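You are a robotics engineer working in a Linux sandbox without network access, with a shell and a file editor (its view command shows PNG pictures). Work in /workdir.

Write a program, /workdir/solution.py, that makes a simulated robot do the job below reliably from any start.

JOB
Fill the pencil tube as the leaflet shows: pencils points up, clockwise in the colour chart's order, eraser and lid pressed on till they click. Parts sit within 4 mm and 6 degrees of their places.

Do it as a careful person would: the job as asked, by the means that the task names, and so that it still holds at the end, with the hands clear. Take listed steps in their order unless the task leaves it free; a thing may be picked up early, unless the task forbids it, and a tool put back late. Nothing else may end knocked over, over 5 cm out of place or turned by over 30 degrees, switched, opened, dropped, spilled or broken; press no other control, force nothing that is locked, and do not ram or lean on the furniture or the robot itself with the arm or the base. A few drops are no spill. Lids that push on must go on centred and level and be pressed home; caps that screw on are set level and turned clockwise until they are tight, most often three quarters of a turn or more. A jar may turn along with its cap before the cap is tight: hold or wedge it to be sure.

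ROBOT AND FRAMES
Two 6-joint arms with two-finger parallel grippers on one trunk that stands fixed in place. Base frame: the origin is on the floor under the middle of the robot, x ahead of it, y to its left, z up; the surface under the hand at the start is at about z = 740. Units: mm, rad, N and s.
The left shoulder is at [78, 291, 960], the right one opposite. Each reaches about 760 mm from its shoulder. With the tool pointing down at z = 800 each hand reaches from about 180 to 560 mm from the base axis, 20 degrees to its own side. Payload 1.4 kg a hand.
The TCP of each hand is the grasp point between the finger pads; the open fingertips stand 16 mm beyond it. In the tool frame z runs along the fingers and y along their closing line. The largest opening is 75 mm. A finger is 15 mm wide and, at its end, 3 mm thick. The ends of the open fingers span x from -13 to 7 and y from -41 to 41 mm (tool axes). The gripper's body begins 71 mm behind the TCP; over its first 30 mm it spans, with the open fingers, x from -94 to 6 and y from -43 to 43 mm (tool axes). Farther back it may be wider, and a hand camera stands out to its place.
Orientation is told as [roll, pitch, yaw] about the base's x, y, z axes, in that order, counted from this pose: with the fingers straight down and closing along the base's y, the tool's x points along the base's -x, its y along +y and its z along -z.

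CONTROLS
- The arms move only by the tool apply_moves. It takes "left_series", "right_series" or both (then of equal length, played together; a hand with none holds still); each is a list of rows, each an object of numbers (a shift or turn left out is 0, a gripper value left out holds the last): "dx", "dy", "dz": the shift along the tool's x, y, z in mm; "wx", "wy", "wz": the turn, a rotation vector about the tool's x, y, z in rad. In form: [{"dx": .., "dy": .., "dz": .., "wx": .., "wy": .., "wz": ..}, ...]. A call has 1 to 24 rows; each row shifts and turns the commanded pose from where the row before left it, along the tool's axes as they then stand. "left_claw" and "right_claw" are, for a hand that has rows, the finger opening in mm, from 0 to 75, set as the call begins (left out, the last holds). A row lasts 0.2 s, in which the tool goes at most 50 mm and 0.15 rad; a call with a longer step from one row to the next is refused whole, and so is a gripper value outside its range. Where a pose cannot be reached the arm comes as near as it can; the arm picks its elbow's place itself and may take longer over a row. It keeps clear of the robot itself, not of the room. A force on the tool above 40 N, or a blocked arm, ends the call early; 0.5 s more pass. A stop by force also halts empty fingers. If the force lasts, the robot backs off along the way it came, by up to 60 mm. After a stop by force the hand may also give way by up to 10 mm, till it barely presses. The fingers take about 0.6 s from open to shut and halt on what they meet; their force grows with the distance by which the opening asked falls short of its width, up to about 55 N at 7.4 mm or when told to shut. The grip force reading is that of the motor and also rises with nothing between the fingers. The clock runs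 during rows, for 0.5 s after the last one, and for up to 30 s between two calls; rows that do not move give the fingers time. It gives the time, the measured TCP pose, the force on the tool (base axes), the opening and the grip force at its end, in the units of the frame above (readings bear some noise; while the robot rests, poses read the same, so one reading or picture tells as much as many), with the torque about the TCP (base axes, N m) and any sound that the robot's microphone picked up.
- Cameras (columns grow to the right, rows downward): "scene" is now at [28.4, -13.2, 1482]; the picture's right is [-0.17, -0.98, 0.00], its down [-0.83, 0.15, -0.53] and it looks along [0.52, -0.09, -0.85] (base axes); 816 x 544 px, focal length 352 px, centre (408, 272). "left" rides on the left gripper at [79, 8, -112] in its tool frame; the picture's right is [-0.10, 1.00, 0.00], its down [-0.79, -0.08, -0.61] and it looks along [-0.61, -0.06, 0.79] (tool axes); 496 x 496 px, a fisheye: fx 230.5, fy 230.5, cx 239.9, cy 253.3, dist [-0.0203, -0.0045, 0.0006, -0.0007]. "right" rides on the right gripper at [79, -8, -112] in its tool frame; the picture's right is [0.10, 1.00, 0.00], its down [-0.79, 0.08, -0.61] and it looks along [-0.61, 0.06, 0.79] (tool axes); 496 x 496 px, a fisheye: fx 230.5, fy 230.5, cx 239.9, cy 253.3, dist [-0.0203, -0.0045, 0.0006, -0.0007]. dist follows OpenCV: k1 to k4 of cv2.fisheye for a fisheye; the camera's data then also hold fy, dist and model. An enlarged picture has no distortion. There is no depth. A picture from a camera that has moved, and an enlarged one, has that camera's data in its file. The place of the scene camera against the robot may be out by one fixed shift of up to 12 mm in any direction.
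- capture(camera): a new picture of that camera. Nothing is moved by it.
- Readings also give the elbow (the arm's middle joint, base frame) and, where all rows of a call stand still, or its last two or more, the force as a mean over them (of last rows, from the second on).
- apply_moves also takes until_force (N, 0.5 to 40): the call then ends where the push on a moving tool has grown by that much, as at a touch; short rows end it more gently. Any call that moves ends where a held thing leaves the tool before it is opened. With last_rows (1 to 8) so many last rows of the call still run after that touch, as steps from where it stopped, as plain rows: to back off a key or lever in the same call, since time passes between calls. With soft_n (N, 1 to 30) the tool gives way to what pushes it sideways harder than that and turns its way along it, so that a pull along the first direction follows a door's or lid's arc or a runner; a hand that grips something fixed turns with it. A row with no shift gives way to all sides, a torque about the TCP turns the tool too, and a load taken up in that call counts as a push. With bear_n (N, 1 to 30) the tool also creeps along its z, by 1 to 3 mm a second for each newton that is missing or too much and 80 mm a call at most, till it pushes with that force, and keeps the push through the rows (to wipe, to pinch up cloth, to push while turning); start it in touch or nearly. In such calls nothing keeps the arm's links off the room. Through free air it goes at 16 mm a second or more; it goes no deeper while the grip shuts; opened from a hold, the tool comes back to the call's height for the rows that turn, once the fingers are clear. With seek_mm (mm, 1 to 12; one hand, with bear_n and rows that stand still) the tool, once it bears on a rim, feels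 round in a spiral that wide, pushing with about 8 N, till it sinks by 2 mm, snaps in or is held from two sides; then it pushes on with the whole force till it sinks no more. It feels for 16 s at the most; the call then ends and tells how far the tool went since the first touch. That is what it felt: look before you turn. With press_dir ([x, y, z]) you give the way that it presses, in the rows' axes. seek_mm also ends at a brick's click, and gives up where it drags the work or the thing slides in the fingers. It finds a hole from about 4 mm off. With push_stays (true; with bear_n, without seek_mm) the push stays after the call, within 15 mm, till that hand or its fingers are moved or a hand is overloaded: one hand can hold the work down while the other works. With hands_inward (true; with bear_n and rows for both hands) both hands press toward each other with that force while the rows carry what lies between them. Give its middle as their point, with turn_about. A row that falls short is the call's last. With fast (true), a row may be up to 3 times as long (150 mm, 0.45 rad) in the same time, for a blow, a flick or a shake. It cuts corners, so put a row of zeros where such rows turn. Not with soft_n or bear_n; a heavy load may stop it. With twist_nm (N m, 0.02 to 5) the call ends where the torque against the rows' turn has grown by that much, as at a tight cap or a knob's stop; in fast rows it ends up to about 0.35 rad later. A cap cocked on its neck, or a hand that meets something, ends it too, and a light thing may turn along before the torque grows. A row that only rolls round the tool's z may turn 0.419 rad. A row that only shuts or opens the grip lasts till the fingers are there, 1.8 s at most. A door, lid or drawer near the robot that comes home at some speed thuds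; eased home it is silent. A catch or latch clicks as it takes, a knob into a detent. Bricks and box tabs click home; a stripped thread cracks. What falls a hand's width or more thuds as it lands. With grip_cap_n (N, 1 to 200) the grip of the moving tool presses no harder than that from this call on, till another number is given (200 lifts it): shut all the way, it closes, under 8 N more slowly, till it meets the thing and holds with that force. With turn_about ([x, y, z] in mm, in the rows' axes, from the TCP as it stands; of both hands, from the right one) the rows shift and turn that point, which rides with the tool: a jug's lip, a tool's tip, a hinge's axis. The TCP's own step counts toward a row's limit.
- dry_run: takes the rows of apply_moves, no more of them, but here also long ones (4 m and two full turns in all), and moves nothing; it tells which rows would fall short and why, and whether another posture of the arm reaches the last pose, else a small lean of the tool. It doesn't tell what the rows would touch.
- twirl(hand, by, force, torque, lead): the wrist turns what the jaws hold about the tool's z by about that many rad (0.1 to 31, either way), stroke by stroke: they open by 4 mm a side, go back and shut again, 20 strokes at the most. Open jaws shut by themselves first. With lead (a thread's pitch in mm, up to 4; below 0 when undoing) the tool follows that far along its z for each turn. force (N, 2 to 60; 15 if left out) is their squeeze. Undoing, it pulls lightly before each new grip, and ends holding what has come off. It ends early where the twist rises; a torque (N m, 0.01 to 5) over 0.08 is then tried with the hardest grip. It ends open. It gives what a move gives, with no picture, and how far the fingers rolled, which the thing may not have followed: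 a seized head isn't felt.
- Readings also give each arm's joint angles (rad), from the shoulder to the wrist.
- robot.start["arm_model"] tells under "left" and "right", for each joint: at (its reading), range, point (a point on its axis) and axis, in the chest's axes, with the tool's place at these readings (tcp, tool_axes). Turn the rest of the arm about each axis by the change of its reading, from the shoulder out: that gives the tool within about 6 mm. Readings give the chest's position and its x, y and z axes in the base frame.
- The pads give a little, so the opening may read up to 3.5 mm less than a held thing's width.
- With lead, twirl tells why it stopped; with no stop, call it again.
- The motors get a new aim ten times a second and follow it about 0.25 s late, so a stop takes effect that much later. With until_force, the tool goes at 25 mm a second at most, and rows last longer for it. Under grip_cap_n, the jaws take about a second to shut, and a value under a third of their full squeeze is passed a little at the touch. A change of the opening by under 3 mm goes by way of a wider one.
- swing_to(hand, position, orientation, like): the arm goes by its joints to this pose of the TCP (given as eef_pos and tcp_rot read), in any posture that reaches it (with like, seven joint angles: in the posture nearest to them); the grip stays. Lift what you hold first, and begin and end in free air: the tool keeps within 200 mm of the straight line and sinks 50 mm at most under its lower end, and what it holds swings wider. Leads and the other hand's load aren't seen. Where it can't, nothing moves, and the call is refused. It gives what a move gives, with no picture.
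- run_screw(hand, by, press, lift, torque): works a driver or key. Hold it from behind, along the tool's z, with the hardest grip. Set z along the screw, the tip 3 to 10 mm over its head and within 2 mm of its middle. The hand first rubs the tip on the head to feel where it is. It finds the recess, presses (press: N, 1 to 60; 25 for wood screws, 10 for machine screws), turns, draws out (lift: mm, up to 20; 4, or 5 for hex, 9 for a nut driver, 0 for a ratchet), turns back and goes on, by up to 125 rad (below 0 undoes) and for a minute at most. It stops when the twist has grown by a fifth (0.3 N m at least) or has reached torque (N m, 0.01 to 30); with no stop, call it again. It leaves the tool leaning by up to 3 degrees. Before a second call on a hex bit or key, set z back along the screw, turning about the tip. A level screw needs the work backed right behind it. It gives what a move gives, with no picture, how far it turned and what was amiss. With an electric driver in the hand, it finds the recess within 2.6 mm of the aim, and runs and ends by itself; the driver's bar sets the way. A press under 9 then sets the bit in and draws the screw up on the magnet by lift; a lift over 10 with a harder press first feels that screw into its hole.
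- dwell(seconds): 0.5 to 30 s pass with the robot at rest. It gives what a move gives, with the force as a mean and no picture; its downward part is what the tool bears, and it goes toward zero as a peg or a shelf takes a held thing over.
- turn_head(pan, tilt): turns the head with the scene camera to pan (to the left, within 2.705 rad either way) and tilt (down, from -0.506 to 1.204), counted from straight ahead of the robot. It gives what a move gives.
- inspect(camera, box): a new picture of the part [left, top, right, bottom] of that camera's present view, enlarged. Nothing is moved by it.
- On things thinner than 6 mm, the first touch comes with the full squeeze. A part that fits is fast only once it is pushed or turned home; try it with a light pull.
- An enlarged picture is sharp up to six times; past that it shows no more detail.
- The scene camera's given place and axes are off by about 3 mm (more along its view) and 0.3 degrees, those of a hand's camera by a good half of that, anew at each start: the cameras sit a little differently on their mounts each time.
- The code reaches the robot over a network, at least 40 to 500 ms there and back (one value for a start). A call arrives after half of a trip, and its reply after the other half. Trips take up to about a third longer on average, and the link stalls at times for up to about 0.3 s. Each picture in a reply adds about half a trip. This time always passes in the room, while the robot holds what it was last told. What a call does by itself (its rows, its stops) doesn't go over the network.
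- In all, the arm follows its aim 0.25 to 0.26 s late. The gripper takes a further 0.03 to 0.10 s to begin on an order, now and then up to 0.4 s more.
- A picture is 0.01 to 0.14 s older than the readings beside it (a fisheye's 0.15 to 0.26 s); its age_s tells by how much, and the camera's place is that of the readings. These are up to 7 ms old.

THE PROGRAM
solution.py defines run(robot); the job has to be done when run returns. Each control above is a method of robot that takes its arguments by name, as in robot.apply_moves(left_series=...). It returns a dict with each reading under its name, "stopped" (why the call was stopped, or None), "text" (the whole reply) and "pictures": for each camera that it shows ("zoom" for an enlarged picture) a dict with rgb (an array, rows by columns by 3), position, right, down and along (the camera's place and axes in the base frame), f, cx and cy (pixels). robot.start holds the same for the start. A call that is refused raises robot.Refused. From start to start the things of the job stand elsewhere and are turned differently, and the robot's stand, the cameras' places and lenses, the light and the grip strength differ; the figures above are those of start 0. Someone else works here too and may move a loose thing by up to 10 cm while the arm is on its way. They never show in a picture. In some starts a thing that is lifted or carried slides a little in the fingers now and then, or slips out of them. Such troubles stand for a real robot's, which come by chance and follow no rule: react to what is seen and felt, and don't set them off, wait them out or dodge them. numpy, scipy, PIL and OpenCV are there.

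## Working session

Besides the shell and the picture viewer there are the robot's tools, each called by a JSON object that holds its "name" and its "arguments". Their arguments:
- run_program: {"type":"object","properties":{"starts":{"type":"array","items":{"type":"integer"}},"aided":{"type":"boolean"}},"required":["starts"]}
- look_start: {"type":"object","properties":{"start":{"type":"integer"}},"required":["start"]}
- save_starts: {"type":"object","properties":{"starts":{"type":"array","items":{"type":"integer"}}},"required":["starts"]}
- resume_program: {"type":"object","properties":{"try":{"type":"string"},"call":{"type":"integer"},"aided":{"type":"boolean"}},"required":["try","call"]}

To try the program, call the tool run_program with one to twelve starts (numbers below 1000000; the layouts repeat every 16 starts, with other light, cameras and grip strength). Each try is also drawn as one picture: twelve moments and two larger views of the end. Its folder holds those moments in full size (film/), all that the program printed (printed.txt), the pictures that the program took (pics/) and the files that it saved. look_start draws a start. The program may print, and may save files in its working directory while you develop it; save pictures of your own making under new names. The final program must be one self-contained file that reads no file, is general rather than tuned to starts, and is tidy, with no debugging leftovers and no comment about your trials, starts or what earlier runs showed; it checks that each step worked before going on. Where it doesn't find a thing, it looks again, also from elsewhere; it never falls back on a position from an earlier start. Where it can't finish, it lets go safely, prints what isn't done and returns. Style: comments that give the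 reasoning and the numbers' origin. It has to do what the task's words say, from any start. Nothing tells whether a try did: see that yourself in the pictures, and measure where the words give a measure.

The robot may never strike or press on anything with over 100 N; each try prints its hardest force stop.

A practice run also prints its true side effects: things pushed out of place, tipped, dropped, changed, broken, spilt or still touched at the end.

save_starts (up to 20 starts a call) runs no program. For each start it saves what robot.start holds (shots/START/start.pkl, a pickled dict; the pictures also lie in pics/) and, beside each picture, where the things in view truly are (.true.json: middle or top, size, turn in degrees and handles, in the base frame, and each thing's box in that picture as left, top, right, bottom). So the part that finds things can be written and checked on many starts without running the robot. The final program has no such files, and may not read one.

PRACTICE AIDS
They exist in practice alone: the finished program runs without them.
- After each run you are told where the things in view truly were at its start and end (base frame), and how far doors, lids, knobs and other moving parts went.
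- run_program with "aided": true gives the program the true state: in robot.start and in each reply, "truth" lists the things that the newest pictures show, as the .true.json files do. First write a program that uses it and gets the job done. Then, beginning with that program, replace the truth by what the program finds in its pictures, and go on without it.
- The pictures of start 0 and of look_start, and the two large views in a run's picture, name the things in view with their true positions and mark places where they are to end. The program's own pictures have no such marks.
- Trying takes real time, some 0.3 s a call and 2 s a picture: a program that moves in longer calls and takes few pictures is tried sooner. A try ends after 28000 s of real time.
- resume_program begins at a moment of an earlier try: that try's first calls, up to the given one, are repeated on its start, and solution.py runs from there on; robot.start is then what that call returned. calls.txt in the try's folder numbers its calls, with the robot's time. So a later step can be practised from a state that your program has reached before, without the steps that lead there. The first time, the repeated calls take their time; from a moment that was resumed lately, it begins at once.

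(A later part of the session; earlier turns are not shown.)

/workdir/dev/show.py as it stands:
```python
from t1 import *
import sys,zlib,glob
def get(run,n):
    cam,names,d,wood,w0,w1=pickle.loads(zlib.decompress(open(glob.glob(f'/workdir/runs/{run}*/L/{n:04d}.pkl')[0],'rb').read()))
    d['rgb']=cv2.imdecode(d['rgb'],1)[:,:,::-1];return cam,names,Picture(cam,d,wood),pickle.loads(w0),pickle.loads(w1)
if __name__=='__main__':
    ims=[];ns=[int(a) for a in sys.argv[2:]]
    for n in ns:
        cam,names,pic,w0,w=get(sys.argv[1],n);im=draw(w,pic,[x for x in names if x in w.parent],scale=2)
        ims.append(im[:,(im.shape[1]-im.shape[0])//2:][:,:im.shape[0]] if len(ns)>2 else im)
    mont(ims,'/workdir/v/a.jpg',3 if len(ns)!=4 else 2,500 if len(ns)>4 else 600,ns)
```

```bash
cd /workdir/runs; seg(){ awk -v a=$2 -v b=$3 '$1+0>=a && $1+0<=b' $1/log.txt | cut -c1-${4:-150}; echo; }; seg 017_start6 144 175 330; seg 017_start8 110 131 330; seg 017_start2 24 42
```

```text
144 CLAW right (0, 40) w16.3 grip 32.5 F[-4.3  0.5  5.6] 
145  sr 8.0 0.0 0.0 35.0 > 4.0 -1.0 3.2 r -4 -19 1 
145 == approach insert 0.9326860579264973
146 TRAVEL right t=177.0 to [ 501.1 -150.9  890.5] room 0.88 w16.3 
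147 LOOK right f1559 eraser:q0.94/16 d1.0 | [  4.1   1.3 121.5] lean [-42  -6] sd [2.6 2.2 2. ]
148 LOOK right f803 eraser:q0.94/17 d0.1 insert:q0.82/100 d1.0 tube:q0.72/97 d1.1 | [  4.3   1.5 120.7] lean [-43 -12] sd [0.3 0.7 0.3]
149  sr 2.0 3.9 2.4 -2.7 > -0.1 1.1 2.2 r 9 -8 16 
150  sr 2.0 -0.1 1.1 2.2 > -1.4 -0.2 -0.0 r -1 -1 13 
150 == insert insert 0.9326860579264973 8 32
151 LOOK right f777 eraser:q0.90/16 d0.1 insert:q0.84/100 d0.7 tube:q0.76/96 d0.5 | [ -0.9  -0.6 117.6] lean [-2 -3] sd [0.3 0.7 0.3]
152 LOOK scene f2420 eraser:hid insert:q0.83/73 d0.2 tube:q0.91/117 d0.1 | [ -1.   -0.7 117.6] lean [-2 -3] sd [0.3 0.7 0.3]
153  sr 0.6 -0.8 -0.9 -3.1 > 0.2 -1.1 4.0 r 6 -20 20 
154  sr 0.6 0.2 -1.1 4.0 > -0.8 -0.4 0.3 r -1 -3 37 
155  sr 0.6 -0.8 -0.4 0.3 > 0.8 -0.1 -2.3 r 1 -4 36 
156  sr 0.6 0.8 -0.1 -2.3 > -0.1 0.3 6.0 r 8 -11 28 
157  sr 0.6 -0.1 0.3 6.0 > 1.9 0.2 1.6 r 4 -13 36 
158  sr 0.6 1.9 0.2 1.6 > 0.2 0.6 0.8 r 4 -8 33 
158 == sink insert 0.9326860579264973 8 32
159  sr 0.6 0.2 0.6 -4.0 > -1.0 0.4 -1.0 r 11 5 -9 F -4 -1 2 push 0 z 110.7 
160  sr 0.6 -1.0 0.4 -6.4 > -1.0 -0.8 -5.7 r 10 9 -24 F -7 -2 3 push 0 z 110.0 
161  sr 0.6 -1.0 -0.8 -2.0 > -1.4 0.8 -1.7 r 10 1 1 F -6 -1 4 push 2 z 109.7 
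162 LOOK right f838 eraser:q0.66/16 d0.1 insert:q0.53/75 d0.9 tube:q0.49/105 d1.1 | [  0.3   0.8 104.1] lean [-11 -12] sd [0.3 0.9 0.4]
163  sr 0.6 0.0 0.7 -1.1 > 0.4 0.9 -0.2 r 14 -11 -3 F -6 -1 9 push 5 z 103.2 
164  sr 0.6 0.4 0.9 -0.2 > 0.7 0.4 -0.4 r 15 -7 -14 F -3 -1 8 push 5 z 103.4 
165 LOOK right f918 eraser:q0.72/16 d0.1 insert:q0.83/67 d1.4 tube:q0.73/91 d0.5 | [  1.    1.1 104.6] lean [ -8 -13] sd [0.3 0.8 0.3]
166  sr 0.6 0.7 1.2 -1.6 > 0.6 1.2 -0.5 r 14 -9 -16 F -7 -2 13 push 8 z 103.5 
167  sr 0.6 0.6 1.2 -0.5 > 0.5 1.3 -0.4 r 11 -9 -16 F -6 -2 13 push 8 z 103.4 
168 LOOK right f917 eraser:q0.77/16 d0.1 insert:q0.82/71 d1.3 tube:q0.74/91 d0.3 | [  0.9   1.1 104.5] lean [-11 -13] sd [0.3 0.8 0.3]
169  sr 0.6 0.6 1.2 -1.5 > -0.1 1.2 -0.4 r 9 -16 -17 F -7 -3 19 push 13 z 103.4 
170  sr 0.6 -0.1 1.2 -0.4 > -0.5 1.4 -0.2 r 3 -16 -26 F -7 -3 19 push 13 z 103.2 
171 LOOK right f917 eraser:q0.78/16 d0.1 insert:q0.84/72 d1.6 tube:q0.66/91 d0.1 | [  0.6   1.1 104.4] lean [-9 -9] sd [0.3 0.8 0.3]
172  sr 0.6 0.2 1.1 -1.4 > 0.8 0.5 3.8 r 4 -23 -33 F -8 -3 25 push 19 z 99.2 
173  sr 0.6 0.7 0.5 3.8 > 0.5 0.6 -0.5 r 3 -15 -37 F -2 -2 21 push 19 z 103.5 
174 LOOK right f909 eraser:q0.76/18 d0.1 insert:q0.84/68 d2.2 tube:q0.62/91 d0.4 | [  0.9   1.2 104.7] lean [-5 -4] sd [0.3 0.8 0.3]
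175  sr 0.6 0.5 1.3 -1.7 > -2.4 -0.0 -2.8 r -12 0 -47 F -1 1 8 push 28 z 105.8  STOP stopped in row 3 (right hand): the arm was blocked; the commanded pose is now the measured one [stops so far: 1] [stopped in row 3 (right hand): the arm was blocked; the commanded pose is now the measured one]

110  sr 0.6 -0.5 0.2 -4.4 > -0.8 -0.9 -2.9 r 3 4 -11 
111  sr 0.6 -0.8 -0.9 -2.9 > 0.4 -0.4 0.0 r 3 -4 -7 
111 == sink tube 0.9068919254136739 20 32
112  sr 0.6 0.4 -0.4 -4.0 > 0.5 0.9 -0.1 r 8 -9 -6 F -3 0 1 push 0 z 86.5 
113  sr 0.6 0.5 0.8 -6.4 > -0.4 -0.8 -1.6 r 10 -5 -38 F -3 -1 1 push 0 z 81.7 
114  sr 0.6 -0.4 -0.8 -9.0 > 0.1 -0.7 -1.0 r 10 1 -40 F 2 0 2 push 0 z 73.6 
115  sr 0.6 0.1 -0.8 -6.6 > 0.0 0.0 -1.7 r 13 -3 -43 F -1 -0 3 push 0 z 68.7 
116  sr 0.6 0.0 -0.1 -1.7 > 0.0 -0.4 -1.6 r 13 -3 -43 F -4 1 1 push 0 z 68.6 
117  sr 0.6 0.0 -0.4 -1.6 > 0.3 -0.8 -1.0 r 13 -5 -46 F -3 0 2 push 2 z 68.0 
118 LOOK right f680 lid:q0.90/39 d0.2 tube:q0.44/89 d2.0 holder:q0.91/16 d2.0 | [ 0.4 -0.  69.4] lean [-8 14] sd [0.8 0.9 0.7]
119  sr 0.6 -0.4 0.0 -2.0 > -0.3 0.2 -1.1 r 15 -7 -44 F -6 -1 6 push 5 z 68.5 
120  sr 0.6 -0.3 0.2 -1.5 > -0.5 -0.4 -1.3 r 14 -9 -42 F -5 -1 7 push 5 z 68.3 
121 LOOK right f676 lid:q0.91/41 d0.7 tube:q0.65/92 d1.1 holder:q0.72/15 d0.9 | [ 0.5 -0.7 69.5] lean [-5 13] sd [0.4 0.4 0.6]
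122  sr 0.6 0.1 0.6 -2.0 > -1.4 -1.1 -0.7 r 7 -4 -50 F -6 -1 10 push 8 z 68.3 
123  sr 0.6 -1.4 -1.1 -1.3 > -1.4 -0.9 -1.3 r 7 -2 -53 F -5 -1 8 push 8 z 68.3 
124 LOOK right f668 lid:q0.93/42 d3.3 tube:q0.73/92 d0.9 holder:q0.90/13 d1.1 | [ 0.6 -1.  69.7] lean [-10  24] sd [0.3 0.4 0.5]
125  sr 0.6 0.2 0.7 -2.0 > -0.4 -0.7 0.2 r -5 9 -1 F 2 -0 12 push 13 z 67.5  [heard: snap]
126  sr 0.6 -0.4 -0.7 -0.5 > -0.4 -1.0 -0.3 r -7 6 11 F 1 -1 14 push 13 z 67.3 
127 LOOK right f671 lid:q0.93/40 d3.0 tube:q0.47/76 d1.8 holder:q0.98/10 d2.2 | [-0.1 -0.8 69.2] lean [-1 12] sd [0.8 1.  0.8]
128  sr 0.6 0.5 0.2 -2.0 > -0.6 -5.0 6.4 r -7 -23 7 F -4 -1 22 push 19 z 60.9 
129  sr 0.6 -0.8 -4.9 6.2 > -0.1 -4.4 2.5 r -13 -2 10 F 1 -1 19 push 19 z 64.6 
130 LOOK right f650 lid:q0.89/31 d6.3 tube:q0.26/73 d3.1 holder:q0.52/11 d0.6 | [-2.9 -2.8 64.6] lean [ 3 45] sd [1.  1.3 0.9]
131  sr 0.6 3.2 -1.0 2.4 > -4.3 -5.0 -2.3 r -24 25 57 F -2 -1 5 push 28 z 69.3  STOP stopped in row 3 (right hand): the arm was blocked; the commanded pose is now the measured one [stops so far: 1] [stopped in row 3 (right hand): the arm was blocked; the commanded pose is now the measured one]

24 LOOK scene f2271 tube:q1.00/19 d1.2 holder:q0.75/87 d0.6 | [ 0.1  0.6 36.5] lean [ -2 -20] sd [0.2 0.2 0.3]
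25  sr 0.6 0.6 -0.0 -4.0 > -0.6 0.9 -0.1 r 13 -1 -101 
26  sr 0.6 -0.6 0.9 -0.1 > -0.4 0.1 -0.5 r 8 -3 -105 
26 == sink holder 0.9180547981057121 20.6 0
27  sr 0.6 -0.4 0.1 -4.0 > -1.3 -0.9 -2.1 r 5 -2 -101 F -2 -1 2 push 0 z 31.1 
28  sr 0.6 -1.3 -0.9 -6.4 > -2.0 -0.3 -3.9 r 7 -1 -105 F -5 -2 4 push 0 z 28.6 
29  sr 0.6 -2.1 -0.3 -9.0 > -1.3 -1.2 -8.3 r 5 -5 -99 F -5 -2 5 push 0 z 27.9 
30  sr 0.6 -1.3 -1.2 -2.0 > 0.6 1.2 4.9 r 13 -22 -81 F -3 -1 1 push 2 z 21.0 
31  sr 0.6 0.4 1.2 -3.2 > 0.4 0.7 2.6 r 18 -17 -109 F -2 0 3 push 2 z 15.2 
32  sr 0.6 0.2 0.5 -5.1 > 0.2 0.7 -0.6 r 20 -17 -121 F -2 -0 4 push 2 z 10.7 
33  sr 0.6 0.1 0.6 -2.3 > -0.0 0.4 -2.0 r 20 -14 -126 F -2 -0 6 push 2 z 10.4 
34 LOOK right f774 tube:q0.99/39 d0.3 holder:q0.99/34 d1.8 | [ 0.6 -0.8 11.1] lean [ 17 -12] sd [0.2 0.5 0.4]
35  sr 0.6 -0.9 -1.0 -2.0 > 0.4 -1.5 -1.8 r -7 1 -61 F 3 0 4 push 5 z 11.0 
36 LOOK right f760 tube:q0.99/39 d0.3 holder:q0.95/34 d0.8 | [ 1.9 -0.3 10.4] lean [-10   3] sd [0.3 0.5 0.4]
37  sr 0.6 -0.0 -1.7 -2.0 > 0.5 -1.3 0.1 r -10 -1 -54 F -2 -1 11 push 8 z 8.3 
37 == withdraw 75
38 CLAW right (75,) w74.4 grip 0.1 F[-2.  -0.9  3.1]  STOP stopped in row 1 (right hand): the force on the tool passed its limit at 40 N (the readings
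39  sr 8.0 -3.8 -6.7 23.5 > -0.9 -3.1 -1.8 r 1 6 -3  [stops so far: 1, the hardest at 40 N]
40  sr 8.0 -4.7 -9.8 21.7 > -1.7 1.2 -0.8 r 2 5 5  [stops so far: 1, the hardest at 40 N]
41 TRAVEL right t=52.5 to [ 252.5 -537.7 1058.8] room 0.74 w74.7  [stops so far: 1, the hardest at 40 N]
41 == check_seat tube holder
42 LOOK scene f2271 tube:q0.87/137 d0.8 holder:q0.79/97 d0.2 | [ 0.5 -0.2  9.6] lean [2 9] sd [0.5 0.4 0.8]
42 ##### insert
```

```bash
cd /workdir/runs; seg(){ awk -v a=$2 -v b=$3 '$1+0>=a && $1+0<=b' $1/log.txt | sed 's/\[stops so far[^]]*\]//' | cut -c1-${4:-150}; echo; }; seg 017_start4 66 89; seg 017_start6 66 122 | grep -v ' r [-0-9 ]*$'; seg 017_start8 66 84 | grep -v ' r [-0-9 ]*$'
```

```text
66  sr 0.6 -0.5 0.1 -2.0 > 1.5 0.4 4.3 r 11 -12 7 F -3 -2 2 push 2 z 83.5 
67  sr 0.6 1.4 0.3 -3.2 > 0.5 -0.4 -2.6 r 12 -9 5 F -1 -2 2 push 2 z 82.9 
68 LOOK right f790 insert:q0.98/15 d0.2 tube:q0.81/92 d1.1 holder:q0.78/22 d0.8 | [ 1.1  0.1 83.9] lean [ 17 -10] sd [0.6 0.4 0.9]
69  sr 0.6 -0.3 -1.1 -2.0 > 0.6 -1.4 -2.0 r 3 2 4 F 6 3 6 push 5 z 84.0 
70 LOOK right f774 insert:q0.98/16 d0.4 tube:q0.80/92 d0.2 holder:q0.82/23 d0.3 | [ 1.   0.3 84.3] lean [  8 -13] sd [0.6 0.4 1. ]
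71  sr 0.6 -0.0 -1.0 -2.0 > 5.7 1.8 6.6 r 10 -19 -3 F 1 1 4 push 8 z 75.8 
72  sr 0.6 5.7 1.8 -3.1 > 1.0 0.9 10.1 r 18 -16 -12 F -2 -1 7 push 8 z 62.5 
73  sr 0.6 1.1 0.7 -5.1 > -2.9 -4.6 -4.4 r -8 11 -11 F 4 2 9 push 8 z 61.7 
74 LOOK right f716 insert:q0.84/103 d4.2 tube:q0.87/91 d2.5 holder:q0.90/17 d0.1 | [ 1.3 -0.6 63.3] lean [39  0] sd [0.5 0.3 0.3]
75  sr 2.5 -0.4 -0.5 9.9 > -1.4 -0.2 3.5 r 16 0 44 
76  sr 2.5 -1.1 -0.6 11.6 > 0.2 -0.9 2.5 r 8 7 50 
77  sr 2.5 -0.5 -0.8 7.1 > 0.9 0.4 1.3 r 8 11 50 
78  sr 2.5 0.4 -0.4 8.3 > 2.6 0.9 3.3 r 14 2 49 
79  sr 2.5 2.6 0.9 3.3 > -1.4 -1.1 -2.4 r 8 12 48 
80 LOOK right f704 insert:q0.51/32 d0.3 tube:q0.47/81 d3.9 holder:q0.89/25 d3.4 | [ 0.5  1.6 94.1] lean [ 9 10] sd [0.8 0.5 0.6]
81 LOOK scene f1996 insert:q0.73/88 d0.5 tube:q0.43/98 d0.4 holder:q0.68/83 d0.1 | [ 0.2  1.8 94. ] lean [14  9] sd [0.6 0.5 0.5]
82  sr 0.6 1.7 -0.6 -3.5 > 2.6 1.1 1.5 r 19 -9 78 
83  sr 0.6 2.6 1.1 1.5 > 1.5 0.1 0.8 r 15 -7 79 
84  sr 0.6 1.5 0.1 0.8 > 0.7 -0.0 0.4 r 15 -3 78 
85  sr 0.6 0.7 -0.0 0.4 > 0.5 0.2 0.4 r 16 -2 78 
85 == sink tube 0.9598476909948511 86 0
86  sr 0.6 0.5 0.2 -4.0 > -0.7 -0.9 -3.7 r 14 1 75 F -2 -0 2 push 0 z 89.7 
87  sr 0.6 -0.7 -0.9 -2.0 > -0.9 -1.3 -1.0 r 12 -5 93 F -4 -3 3 push 2 z 88.7 
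88  sr 0.6 -0.8 -1.2 -3.2 > -1.3 -1.2 -2.7 r 11 -9 113 F -5 -2 2 push 2 z 88.1 
89 LOOK right f716 insert:q0.47/32 d0.5 tube:q0.47/84 d3.4 holder:q0.90/21 d2.1 | [ 2.  -2.1 89.5] lean [11 -3] sd [1.8 1.1 1. ]

66  sr 0.6 -2.8 -2.0 -9.0 > -7.3 -4.3 -9.1 r -11 21 17 F 4 1 4 push 0 z 65.4 
67  sr 0.6 -7.4 -4.3 -2.0 > -3.6 -1.4 -1.7 r -4 11 21 F 5 1 0 push 2 z 65.1 
68 LOOK right f755 insert:q0.87/92 d3.6 tube:q0.88/88 d1.8 holder:q0.96/16 d0.6 | [-1.2 -0.4 64.3] lean [-22 -18] sd [0.4 0.4 0.3]
69  sr 0.6 -1.4 -1.3 -2.0 > -2.3 -0.8 -0.9 r 3 9 81 F 6 2 4 push 5 z 63.1 
70  sr 0.6 -2.3 -0.8 -3.2 > -2.2 -0.9 -2.1 r 4 7 79 F 1 0 6 push 5 z 62.0 
71  sr 0.6 -2.2 -0.9 -5.1 > -2.1 -1.4 -4.7 r 4 7 78 F -1 -0 8 push 5 z 61.6 
72 LOOK right f774 insert:q0.73/88 d2.2 tube:q0.88/79 d1.8 holder:q0.95/12 d0.8 | [-1.4 -0.4 63.6] lean [-23 -25] sd [0.4 0.4 0.3]
73  sr 0.6 -1.7 -1.5 -2.0 > -5.1 -2.5 -1.1 r -3 17 131 F 4 2 8 push 8 z 62.6 
74  sr 0.6 -5.1 -2.5 -3.3 > -5.0 -2.3 -3.0 r -4 19 129 F 4 2 8 push 8 z 62.3 
75 LOOK right f734 insert:q0.64/84 d4.3 tube:q0.89/84 d1.8 holder:q0.96/12 d0.4 | [-2.3 -0.9 63.9] lean [-18 -19] sd [0.5 0.5 0.3]
79 LOOK right f743 insert:q0.47/31 d0.5 tube:q0.46/77 d3.9 holder:q0.95/17 d2.3 | [ 1.7 -0.7 90.2] lean [ 1 -3] sd [1.1 0.9 0.7]
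80 LOOK scene f2420 insert:q0.54/90 d2.1 tube:q0.59/84 d0.3 holder:q0.76/77 d0.2 | [ 3.1 -0.9 89.2] lean [-11 -22] sd [0.4 0.6 0.6]
83 == sink tube 0.782864306412242 86 0
84  sr 0.6 -0.0 0.0 -4.0 > -1.1 0.8 -3.6 r 20 -7 49 F -2 -0 1 push 0 z 89.7 
85  sr 0.6 -1.1 0.8 -2.0 > 0.3 -0.5 1.0 r 18 -16 47 F -4 -0 1 push 2 z 86.8 
86  sr 0.6 0.3 -0.4 -3.2 > -0.3 -0.0 -2.7 r 21 -11 33 F -4 -1 2 push 2 z 86.2 
87 LOOK right f739 insert:q0.92/16 d0.7 tube:q0.92/81 d2.1 holder:q0.90/19 d0.9 | [-0.8  2.2 86.9] lean [-3 -9] sd [0.5 0.4 0.8]
90 LOOK right f748 insert:q0.99/31 d0.2 tube:q0.88/72 d1.5 holder:q0.95/18 d0.3 | [ 3.   0.7 90.5] lean [-1  0] sd [0.4 0.5 0.5]
91 LOOK scene f2420 insert:q0.67/88 d0.4 tube:q0.94/90 d0.6 holder:q0.72/80 d0.1 | [ 3.4  1.4 91. ] lean [0 2] sd [0.4 0.5 0.3]
97 == sink tube 0.782864306412242 86 0
98  sr 0.6 0.1 -0.3 -4.0 > 0.0 -0.4 -1.8 r -2 8 -13 F -4 -1 0 push 0 z 87.5 
99  sr 0.6 0.1 -0.4 -6.4 > -1.7 -0.5 -3.8 r -1 8 -15 F -2 -0 1 push 0 z 84.9 
100  sr 0.6 -1.7 -0.5 -9.0 > -2.1 -0.5 -0.8 r 5 2 -29 F -3 0 0 push 0 z 76.6 
101  sr 0.6 -2.0 -0.6 -9.0 > -1.1 0.0 -5.1 r 8 -6 -32 F -2 -0 1 push 0 z 72.7 
102  sr 0.6 -1.1 0.0 -9.0 > -1.0 -0.5 -4.8 r 16 -3 -61 F -3 0 1 push 0 z 68.5 
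103  sr 0.6 -1.0 -0.5 -9.0 > -0.8 -0.5 -2.4 r 20 -12 -64 F -3 -1 1 push 0 z 61.9 
104 LOOK right f763 insert:q0.60/77 d0.5 tube:q0.92/84 d0.5 holder:q0.98/10 d0.2 | [-1.3 -0.7 62.3] lean [-16 -18] sd [0.5 0.4 0.3]
105  sr 0.6 -1.2 -1.6 -9.0 > -0.6 -0.5 -0.6 r -1 3 8 F 7 1 -1 push 0 z 53.9 
106  sr 0.6 -0.5 -0.4 -9.0 > -1.5 -0.2 -3.7 r 2 -3 7 F 0 -0 2 push 0 z 48.6 
107  sr 0.6 -1.5 -0.2 -9.0 > -0.4 -0.3 -0.6 r -3 8 8 F 2 1 1 push 0 z 40.2 
108  sr 0.6 -0.3 -0.3 -9.0 > -1.2 -0.8 -3.4 r -1 5 5 F -0 -1 2 push 0 z 34.6 
109 LOOK right f868 insert:q0.64/99 d0.7 tube:q0.90/73 d0.6 holder:hid | [-0.7 -0.4 34.9] lean [-5 -7] sd [0.4 0.4 0.3]
110  sr 0.6 -0.6 -0.9 -9.0 > -0.4 -0.5 -1.1 r -5 4 34 F 2 0 1 push 0 z 27.0 
111  sr 0.6 -0.3 -0.4 -9.0 > -1.0 -0.2 -2.4 r -2 0 32 F -1 -0 2 push 0 z 20.4 
112  sr 0.6 -1.0 -0.2 -9.0 > -0.5 -0.5 -1.9 r 6 -2 10 F -3 0 1 push 0 z 13.3 
113  sr 0.6 -0.5 -0.5 -9.0 > -1.3 -0.7 -4.0 r 9 -4 4 F -2 0 1 push 0 z 8.3 
114 LOOK right f990 insert:q0.51/101 d0.7 tube:q0.90/63 d0.3 holder:hid | [-0.4  0.5  9.1] lean [ -3 -12] sd [0.5 0.4 0.3]
115  sr 0.6 -0.5 -0.6 -8.1 > -0.3 -0.5 -2.6 r 1 3 30 F 1 0 2 push 0 z 3.6 
116  sr 0.6 -0.3 -0.5 -2.6 > -0.5 -0.4 -2.4 r 0 5 30 F -2 -0 2 push 0 z 3.4 
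117  sr 0.6 -0.5 -0.4 -2.0 > -0.7 -0.1 -1.7 r 0 5 30 F -3 -0 4 push 2 z 3.1 
118 LOOK right f1001 insert:q0.51/50 d0.1 tube:q0.80/84 d0.6 holder:hid | [-0.5  0.2  3.8] lean [ 0 -4] sd [0.6 0.4 0.2]
119  sr 0.6 -0.4 -0.2 -2.0 > -1.1 -0.7 -1.1 r 3 2 29 F -5 -1 6 push 5 z 2.8 
119 == withdraw 32
120 CLAW right (32,) w32.0 grip 0.0 F[-4.2 -1.4  5.6] 

66  sr 0.6 -0.1 -0.4 -4.0 > -0.4 -0.5 -3.0 r 16 2 -48 F -5 -1 0 push 0 z 89.8 
67  sr 0.6 -0.4 -0.5 -2.0 > 0.7 0.8 3.7 r 19 -10 -49 F -5 -1 0 push 2 z 84.1 
68  sr 0.6 0.7 0.8 -3.2 > 1.4 1.7 9.5 r 15 -20 14 F 9 1 0 push 2 z 71.4 
69  sr 0.6 1.2 1.6 -5.1 > 0.2 0.7 1.6 r 5 -7 32 F 8 0 2 push 2 z 64.7 
70 LOOK right f755 insert:q0.92/100 d0.9 tube:q0.88/91 d2.7 holder:q0.91/17 d0.5 | [-0.3  1.1 64.1] lean [3 8] sd [0.5 0.3 0.3]
71  sr 0.6 -0.8 -1.0 -8.2 > -0.6 -1.0 -0.2 r 4 -2 24 F 4 1 1 push 2 z 56.2 
72  sr 0.6 -0.6 -1.0 -9.0 > -0.9 -0.9 0.3 r 3 7 18 F 3 1 1 push 2 z 46.9 
73  sr 0.6 -0.8 -0.9 -9.0 > -1.0 -1.7 2.0 r 8 -3 15 F 0 -0 2 push 2 z 35.9 
74 LOOK right f829 insert:q0.90/107 d0.1 tube:q0.91/87 d1.2 holder:q0.98/10 d0.3 | [-0.2  0.8 35.1] lean [-4 12] sd [0.4 0.3 0.3]
75  sr 0.6 -0.7 -1.2 -9.0 > -0.9 -0.2 -0.3 r 8 -2 38 F 1 1 2 push 2 z 26.4 
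76  sr 0.6 -0.8 -0.2 -9.0 > -0.5 -0.4 -0.5 r 3 7 42 F 2 -0 2 push 2 z 17.9 
77  sr 0.6 -0.3 -0.4 -9.0 > -0.9 -0.6 1.9 r 6 -2 37 F -1 0 2 push 2 z 6.9 
78 LOOK right f957 insert:q0.87/82 d0.3 tube:q0.81/94 d1.1 holder:hid | [-0.3  1.1  6.9] lean [0 0] sd [0.5 0.3 0.2]
79  sr 0.6 -0.6 -1.0 -5.9 > -1.0 -0.8 -2.0 r 2 -1 28 F -4 -0 4 push 2 z 3.0 
79 == withdraw 32
80 CLAW right (32,) w32.0 grip 0.0 F[-2.8 -1.6  2.4] 
84 TRAVEL right t=114.9 to [ 248.9 -541.6 1061.2] room 0.74 w32.0 
84 == check_seat insert tube
```

```bash
cd /workdir/runs; seg(){ awk -v a=$2 -v b=$3 '$1+0>=a && $1+0<=b' $1/log.txt | sed 's/\[stops so far[^]]*\]//' | cut -c1-${4:-130}; echo; }; seg 017_start13 86 146; seg 017_start13 178 190; cd ../dev; python3 show.py 017_start13 88 102 107 117 118 187 2>&1 | tail -1
```

```text
86 LOOK scene f2351 red:q0.92/58 d4.9 
86 == take red 0.025
87 TRAVEL left t=113.1 to [433.8 101.2 867.1] room 1.13 w18.9 
88 LOOK left f445 red:q0.90/58 d5.1 
89  sl 6.0 12.0 1.0 -22.6 > 1.2 0.6 1.6 r -2 -0 -1 
90  sl 6.0 13.2 1.6 -21.0 > 2.7 -1.1 0.9 r -1 -7 3 
91 LOOK left f754 red:q0.91/58 d3.9 
92  sl 2.5 14.3 -0.8 -30.8 > 2.1 -0.0 0.3 r -5 -3 1 
93 LOOK left f873 red:q0.88/58 d2.2 
94  sl 1.8 9.9 -1.1 -24.7 > 1.1 1.2 0.0 r -5 4 -2 
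95 LOOK left f998 red:q0.59/56 d0.5 
96 CLAW left (0, 20) w7.0 grip 45.5 F[-3.8  1.   1. ] 
97  sl 8.0 0.0 0.0 35.0 > -1.6 0.8 -1.2 r 3 2 1 
97 == hand_over 1.1
98 TRAVEL left t=127.5 to [ 460.4  -51.6 1032.6] room 1.08 w7.0 
99 LOOK left f789 red:q0.61/20 d2.2 | [-111.6  184.5  247.2] lean [-148 -790] sd [4.2 5.1 3.7]
99 == take red 0.025
100 TRAVEL right t=131.7 to [ 394.7 -206.  1141.4] room 0.91 w29.9 
101 LOOK right f352 red:q0.87/46 d2.7 | [-110.3  185.8  247.7] lean [-151 -770] sd [2.8 3.  2.7]
102  sr 6.0 16.8 18.7 -11.0 > 1.5 -0.7 4.5 r -1 -12 0 
103  sr 6.0 18.3 18.0 -6.5 > 0.9 0.5 -2.4 r -8 7 1 
104 LOOK right f359 red:q0.93/44 d2.7 | [-109.7  185.8  248.1] lean [-150 -770] sd [2.7 2.8 2.6]
105  sr 2.5 26.9 21.8 -16.8 > 1.1 0.6 3.2 r 2 -8 -4 
106  sr 2.5 1.1 0.6 3.2 > -0.2 0.6 1.2 r 2 1 0 
107 LOOK right f326 red:q0.93/45 d0.8 | [-110.6  185.7  247.8] lean [-154 -768] sd [2.7 2.7 2.6]
108  sr 1.8 14.7 14.9 -9.1 > 1.3 0.3 -0.4 r 1 2 -1 
109 LOOK right f302 red:q0.92/45 d1.3 | [-110.4  185.8  248.3] lean [-153 -769] sd [2.6 2.7 2.6]
110 CLAW right (0, 20) w6.4 grip 37.4 F[-3.9 -2.1 -0.9] 
110 == withdraw 30
111 CLAW left (30,) w29.5 grip 0.1 F[ 4.2 -2.7 -0.2] 
112  sl 8.0 -14.3 17.6 10.0 > -0.4 0.2 -2.6 r -0 8 -31 
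113  sl 8.0 -14.7 17.8 7.4 > -0.9 1.0 -1.9 r 7 4 -3 
114 TRAVEL left t=151.9 to [ 246.1  536.7 1038.3] room 0.74 w29.5 
114 == approach insert 0.858645787038355
115 TRAVEL right t=155.4 to [ 602.1 -150.2 1113.7] room 0.65 w6.4 
116 LOOK right f226 red:q0.93/35 d1.3 | [-16.5  11.3 209.3] lean [ 6 -1] sd [3.  3.5 2.1]
117 LOOK scene f2402 red:q1.00/20 d0.7 insert:q0.82/97 d0.7 tube:q0.86/132 d0.2 | [-16.3  10.9 209.9] lean [ 0 -5] sd [2.  0.6 1.7
118  sr 1.5 0.6 0.2 -9.9 > 0.5 0.4 -4.1 r 5 -3 -10 
119  sr 1.5 1.2 0.7 -14.1 > -3.2 -0.5 0.1 r 3 3 -10 
120  sr 1.5 -3.2 -0.5 0.1 > -1.5 -1.2 0.2 r 3 3 -10 
121  sr 1.5 -1.5 -1.2 0.2 > 0.6 -1.3 -0.3 r -6 -11 10 
122  sr 2.0 0.3 -0.4 -16.0 > -1.4 0.4 0.6 r -3 -1 11 
123  sr 2.0 -0.4 -0.2 -15.7 > -0.6 -0.3 -1.2 r 3 -1 5 
124  sr 2.0 -1.0 -0.5 -16.8 > -0.6 0.6 -0.8 r 6 -7 2 
125 LOOK right f477 red:q0.94/16 d0.1 insert:q0.91/36 d4.5 tube:q0.53/28 d1.2 | [-16.6   9.  141.9] lean [15  2] sd [0.7 1.  1. ]
126  sr 2.0 0.4 0.8 -18.7 > -1.3 0.8 -1.0 r 4 3 9 
127  sr 2.0 -0.2 1.2 -19.2 > -0.5 0.7 -2.2 r 1 7 10 
128  sr 2.0 -0.4 0.9 -10.7 > -0.2 0.5 0.4 r -0 11 9 
129  sr 2.0 -0.6 1.4 -10.4 > -2.1 -1.1 -1.2 r -4 4 5 
130  sr 2.0 -2.1 -1.1 -1.2 > 1.3 -1.0 0.4 r -2 -5 -1 
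130 == insert insert 0.858645787038355 34 0
131 LOOK right f441 red:q0.93/16 d0.1 insert:q0.82/90 d2.3 tube:q0.80/79 d0.8 | [-15.2  11.5  86.2] lean [-1  1] sd [0.5 0.8 0.8]
132 LOOK scene f2402 red:q1.00/32 d0.5 insert:q0.82/78 d0.1 tube:q0.89/133 d0.2 | [-15.5  11.3  86.4] lean [-2  0] sd [0.3 0.3 0.4
133  sr 0.6 0.6 -0.1 -4.1 > -0.1 -0.2 -1.8 r 2 6 -10 
133 == sink insert 0.858645787038355 34 0
134  sr 0.6 -0.1 -0.2 -4.0 > 0.1 -0.1 -1.6 r 6 7 -20 F -3 -0 1 push 0 z 81.8 
135  sr 0.6 0.1 -0.1 -6.4 > -2.7 -1.0 -4.8 r 6 13 -23 F -2 -1 2 push 0 z 80.1 
136  sr 0.6 -2.7 -1.0 -9.0 > 0.4 -0.5 -0.0 r 4 -12 -7 F -3 -0 1 push 0 z 71.2 
137  sr 0.6 0.3 -0.5 -9.0 > -0.1 0.6 1.8 r 3 -3 -4 F 3 0 3 push 0 z 60.4 
138  sr 0.6 -0.1 0.6 -9.0 > -0.3 -0.7 -2.0 r 0 -11 -5 F -1 -0 3 push 0 z 53.3 
139 LOOK right f490 red:q1.00/10 d0.1 insert:q0.84/87 d1.3 tube:q0.84/113 d0.6 | [-15.3  10.8  53.4] lean [11 -3] sd [1.1 2.  0.8]
140  sr 0.6 -0.1 0.2 -8.6 > 0.8 0.6 -0.3 r 0 -5 -3 F 3 1 1 push 0 z 45.1 
140 == withdraw 19
141 CLAW right (19,) w18.4 grip 0.1 F[2.1 0.6 2.2] 
142  sr 8.0 -12.3 -14.2 16.1 > -1.3 -2.3 -1.2 r -2 8 -4 
143  sr 8.0 -6.8 -8.3 7.4 > -1.1 -0.4 1.8 r 1 -5 -6 
144  sr 8.0 -7.9 -8.7 9.2 > 0.7 -2.3 -0.1 r -1 2 -4 
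145 TRAVEL right t=190.2 to [ 249.3 -531.8 1049.7] room 0.74 w18.4 
145 == check_seat red insert
146 LOOK scene f2402 red:q0.94/36 d1.5 insert:q0.81/80 d0.2 | [-15.2  10.6   3.3] lean [0 0] sd [0.8 0.6 2.3]
146 ##### orange

178 LOOK right f224 orange:q0.92/36 d2.3 | [ -9.4  17.7 213.7] lean [1 6] sd [2.6 3.5 2.1]
179 LOOK scene f2402 orange:q1.00/20 d2.0 insert:q0.82/81 d0.1 tube:q0.89/132 d0.2 | [ -9.2  15.8 214.1] lean [-4  4] sd [1.9 0.6 
180  sr 1.5 1.4 1.5 -12.0 > -0.3 0.6 -5.2 r 10 6 -12 
181  sr 1.5 1.0 2.1 -17.2 > 0.0 -0.4 1.9 r 7 -9 -22 
182  sr 2.0 0.1 -0.1 -15.2 > 0.4 0.0 0.2 r 7 2 -23 
183  sr 2.0 0.3 -0.1 -15.2 > -0.7 -0.3 -3.3 r 7 -1 -21 
184  sr 2.0 -0.2 -0.2 -9.2 > -0.0 -0.7 0.7 r 6 -6 -21 
185  sr 2.0 -0.2 -0.9 -8.5 > 2.2 -0.6 4.1 r 2 -13 -3 
186  sr 2.0 2.2 -0.6 4.1 > -0.1 -1.4 0.5 r -2 -4 -2 
187 LOOK right f721 orange:hid insert:hid tube:hid | [ -5.2  18.9 141.8] lean [ 2 -3] sd [2.2 2.  1.9]

IndexError: list index out of range
```

```bash
cd /workdir/dev; wc -l parts/*.py h.py; cat parts/0_head.py parts/1_arm.py
```

```text
  107 parts/0_head.py
  135 parts/1_arm.py
  128 parts/2_shapes.py
  171 parts/3_picture.py
  236 parts/4_world.py
  195 parts/5_rig.py
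  109 parts/6_find.py
  278 parts/7_job.py
   74 h.py
 1433 total
"""Fill the pencil tube as the leaflet shows.

Order of work: tube into the holder, insert into the tube, eraser onto the insert's pin,
ten pencils points up and clockwise in the chart's order, lid on.

The fits leave about a millimetre of play, while the arms' readings are off by several
millimetres and degrees. So one Kalman filter (World) holds the errors of the cameras and
arms together with the poses of all parts, and every picture corrects it by fitting the
parts' known outlines to the picture's edges. The arms (Arm) are steered joint by joint
against their friction. Job holds the steps and their checks.

Units: mm, rad, N, s. Poses are 4 x 4 matrices; a twist is a shift and a rotation vector.
"""
import itertools
from collections import namedtuple
from functools import cached_property

import cv2
import numpy as np
from scipy.ndimage import gaussian_filter1d
from scipy.optimize import linear_sum_assignment
from scipy.spatial import ConvexHull

X, Y, Z = np.eye(3)
ZERO = np.zeros(3)
TABLE = 740.0  # height of the table top, from the task; it defines the estimate's heights


class Setback(Exception):
    """A step did not work; the step is tried again from its beginning."""


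# ------------------------------------------------------------------ rigid motions

def unit(v):
    return v / (np.linalg.norm(v, axis=-1, keepdims=True) + 1e-12)


def frame(shift=ZERO, turn=ZERO):
    """The pose with this position and this rotation vector."""
    pose = np.eye(4)
    pose[:3, :3] = cv2.Rodrigues(np.asarray(turn, float))[0]
    pose[:3, 3] = shift
    return pose


def from_axes(origin, x, y, z):
    return np.vstack([np.column_stack([x, y, z, origin]), [0, 0, 0, 1]])


def from_twist(twist):
    return frame(twist[:3], twist[3:])


def twist_of(pose):
    return np.concatenate([pose[:3, 3], cv2.Rodrigues(pose[:3, :3])[0].ravel()])


def inverse(pose):
    back = np.eye(4)
    back[:3, :3] = pose[:3, :3].T
    back[:3, 3] = -pose[:3, 3] @ pose[:3, :3]
    return back


def carry(pose, points):
    """Points given in a pose's axes, told in the axes that the pose is given in."""
    return points @ pose[:3, :3].T + pose[:3, 3]


def shifted(pose, shift):
    moved = pose.copy()
    moved[:3, 3] += shift
    return moved


def adjoint(pose):
    """Maps a small twist in a pose's own axes to the same motion in the outer axes."""
    matrix = np.zeros((6, 6))
    matrix[:3, :3] = matrix[3:, 3:] = pose[:3, :3]
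    matrix[:3, 3:] = np.cross(pose[:3, 3], pose[:3, :3].T).T
    return matrix


def along(origin, axis, across=Z):
    """A pose whose z runs along axis and whose y lies as near to across as it can."""
    x = unit(np.cross(across, axis))
    return from_axes(origin, x, np.cross(axis, x), axis)


def hand_pose(position, heading, tilt):
    """The tool with a level closing line, leaning by tilt from straight down toward heading."""
    return frame(position, Z * heading) @ frame(turn=Y * (np.pi - tilt))


def bearing(v):
    return np.arctan2(v[1], v[0])


def wrap(angle):
    return (angle + np.pi) % (2 * np.pi) - np.pi


def circle(radius, height, count):
    angles = 2 * np.pi * np.arange(count) / count
    return np.column_stack([radius * np.cos(angles), radius * np.sin(angles), np.full(count, height)])


# ------------------------------------------------------------------ the arms

# Joint axes, the links after them and the ranges, as robot.start["arm_model"] tells them.
# The last link ends at the TCP. Angles count as for the right arm; the left is its mirror.
AXES = np.array([Z, Y, Y, Y, X, Z])
LINKS = np.array([[20, 0, 0], [0, 0, 264], [-60, 0, 245], [0, 0, 74], [0, 0, 0], [44, 0, 166.3]])
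LOWER = np.array([-2.583, -1.536, 0.3, -1.536, -1.536, -2.059])
UPPER = np.array([3.019, 2.059, 3.054, 1.536, 1.536, 2.059])

# A joint moves only once its aim is this far ahead (rad, measured in small steps).
FRICTION = np.array([0.006, 0.022, 0.016, 0.018, 0.010, 0.009])
# Torque per radian of aim beyond that (N m, measured by pressing on the table).
STIFFNESS = np.array([70.0, 65.0, 75.0, 13.0, 11.0, 10.0])
# The soft wrist joints trail the others by about 0.09 s, which is this part of a row.
WRIST_LEAD = np.array([0, 0, 0, 0.45, 0.45, 0.45])


class Hull:
    """A convex piece of the robot: its faces for lines of sight, its skin for clearances."""

    def __init__(self, corners):
        corners = np.array(corners, float)
        faces = np.unique(ConvexHull(corners).equations.round(4), axis=0)
        self.faces = np.resize(faces, (12, 4))  # repeated to one length, so that hulls stack
        halves = [(a + b) / 2 for a, b in itertools.combinations(corners, 2)]
        self.skin = np.unique(np.vstack([corners, halves]), axis=0)


def block(*ranges):
    return Hull(list(itertools.product(*ranges)))


# Pieces by the link that carries them (6 is the tool), from the task's figures and pictures.
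PIECES = [(1, block((-33, 33), (-35, 35), (-30, 290))),
          (2, block((-88, 28), (-34, 34), (-28, 70))),
          (2, block((-86, -34), (-27, 27), (70, 272))),
          (3, block((-70, 30), (-32, 32), (0, 102))),
          (6, block((-74, -14), (-30, 30), (-166, -95))),
          (6, block((-94, 6), (-46, 46), (-101, -70))),
          (6, block((-22, 75), (-12, 12), (-134, -120))),
          (6, block((70, 102), (-21, 21), (-137, -106)))]
# A finger is a wedge: (x, thickness, z) of its corners, with the pad's face at y = 0.
FINGER = [(3, 3, 16), (-7.5, 3, 16), (10, 25, -69), (-89, 12, -69)]
FINGERS = {side: Hull([(x, side * y, z) for x, thick, z in FINGER for y in (0, thick)])
           for side in (1, -1)}


def chain(q):
    """Poses of the six links and of the tool, seen from the shoulder."""
    poses, pose, link = [], np.eye(4), ZERO
    for axis, angle, next_link in zip(AXES, q, LINKS):
        pose = pose @ frame(link, axis * angle)
        poses.append(pose)
        link = next_link
    return poses + [pose @ frame(link)]


def joints_for(pose):
    """Joint angles (elbow up) for a tool pose seen from the shoulder; None if too far."""
    wrist = carry(pose, -LINKS[5])
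    swivel = bearing(wrist)
    rest = frame(turn=-Z * swivel) @ pose
    sway, pitch = -np.arcsin(np.clip(rest[1, 2], -1, 1)), np.arctan2(rest[0, 2], rest[2, 2])
    roll = bearing((frame(turn=-X * sway) @ frame(turn=-Y * pitch) @ rest)[:, 0])
    out = np.hypot(*wrist[:2]) - LINKS[0, 0] - LINKS[3, 2] * np.sin(pitch)
    up = wrist[2] - LINKS[3, 2] * np.cos(pitch)
    upper, fore = LINKS[1, 2], np.linalg.norm(LINKS[2])
    cosine = (out ** 2 + up ** 2 - upper ** 2 - fore ** 2) / (2 * upper * fore)
    if abs(cosine) > 1:
        return None
    bend = np.arccos(cosine)
    shoulder = np.arctan2(out, up) - np.arctan2(fore * np.sin(bend), upper + fore * cosine)
    elbow = bend + np.arctan2(-LINKS[2, 0], LINKS[2, 2])
    return np.array([swivel, shoulder, elbow, wrap(pitch - shoulder - elbow), sway, roll])


def room_left(q):
    """How far the joint that is nearest to an end of its range can still turn."""
    return -1.0 if q is None else min((q - LOWER).min(), (UPPER - q).min())


class Arm:
    """What is read from one arm and what it was told."""

    def __init__(self, side, reply):
        self.side = side
        self.outward = 1 if side == "left" else -1
        self.shoulder = frame([60, 300 * self.outward, 960])
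        self.read(reply)
        self.aim = self.q.copy()
        self.last_way = np.zeros(6)  # the way each joint last moved
        self.opening = self.width
        self.slack = {1: FRICTION.copy(), -1: FRICTION.copy()}  # learnt anew as the arm moves
        self.holds = None

    def read(self, reply):
        roll, pitch, yaw = reply[self.side + "_tcp_rot"]
        pose = (frame(reply[self.side + "_eef_pos"], Z * yaw) @ frame(turn=Y * pitch)
                @ frame(turn=X * roll) @ frame(turn=Y * np.pi))
        self.q = joints_for(inverse(self.shoulder) @ pose)
        self.width = reply[self.side + "_width"]
        self.force = np.array(reply[self.side + "_force"])

    def rows_through(self, aims):
        """Rows of apply_moves that take the commanded pose through these joint angles."""
        poses = [chain(q)[-1] for q in [self.aim] + list(aims)]
        return [dict(zip(("dx", "dy", "dz", "wx", "wy", "wz"), twist_of(inverse(a) @ b).tolist()))
                for a, b in zip(poses, poses[1:])]

    def ahead(self, step):
        """How far the aim has to lead each joint for it to move the way of step."""
        return np.where(step > 0, self.slack[1], -self.slack[-1])

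    def learn(self, step):
        """After a free move, the aim's lead on each moved joint is its friction there."""
        for way, slack in self.slack.items():
            moved = step * way > 0
            lead = np.clip(way * (self.aim - self.q), 0.1 * FRICTION, 2.2 * FRICTION)
            slack[moved] += 0.7 * (lead - slack)[moved]


def between(a, b, stride, swing=0.125):
    """Even steps in the joints from a to b, in which the tool goes stride and turns swing at most."""
    count = 1
    while True:
        path = np.linspace(a, b, count + 1)
        poses = [chain(q)[-1] for q in path]
        steps = np.array([twist_of(inverse(p) @ r) for p, r in zip(poses, poses[1:])])
        excess = max(np.linalg.norm(steps[:, :3], axis=1).max() / stride,
                     np.linalg.norm(steps[:, 3:], axis=1).max() / swing)
        if excess <= 1:
            return list(path[1:])
        count = int(np.ceil(count * excess))
```

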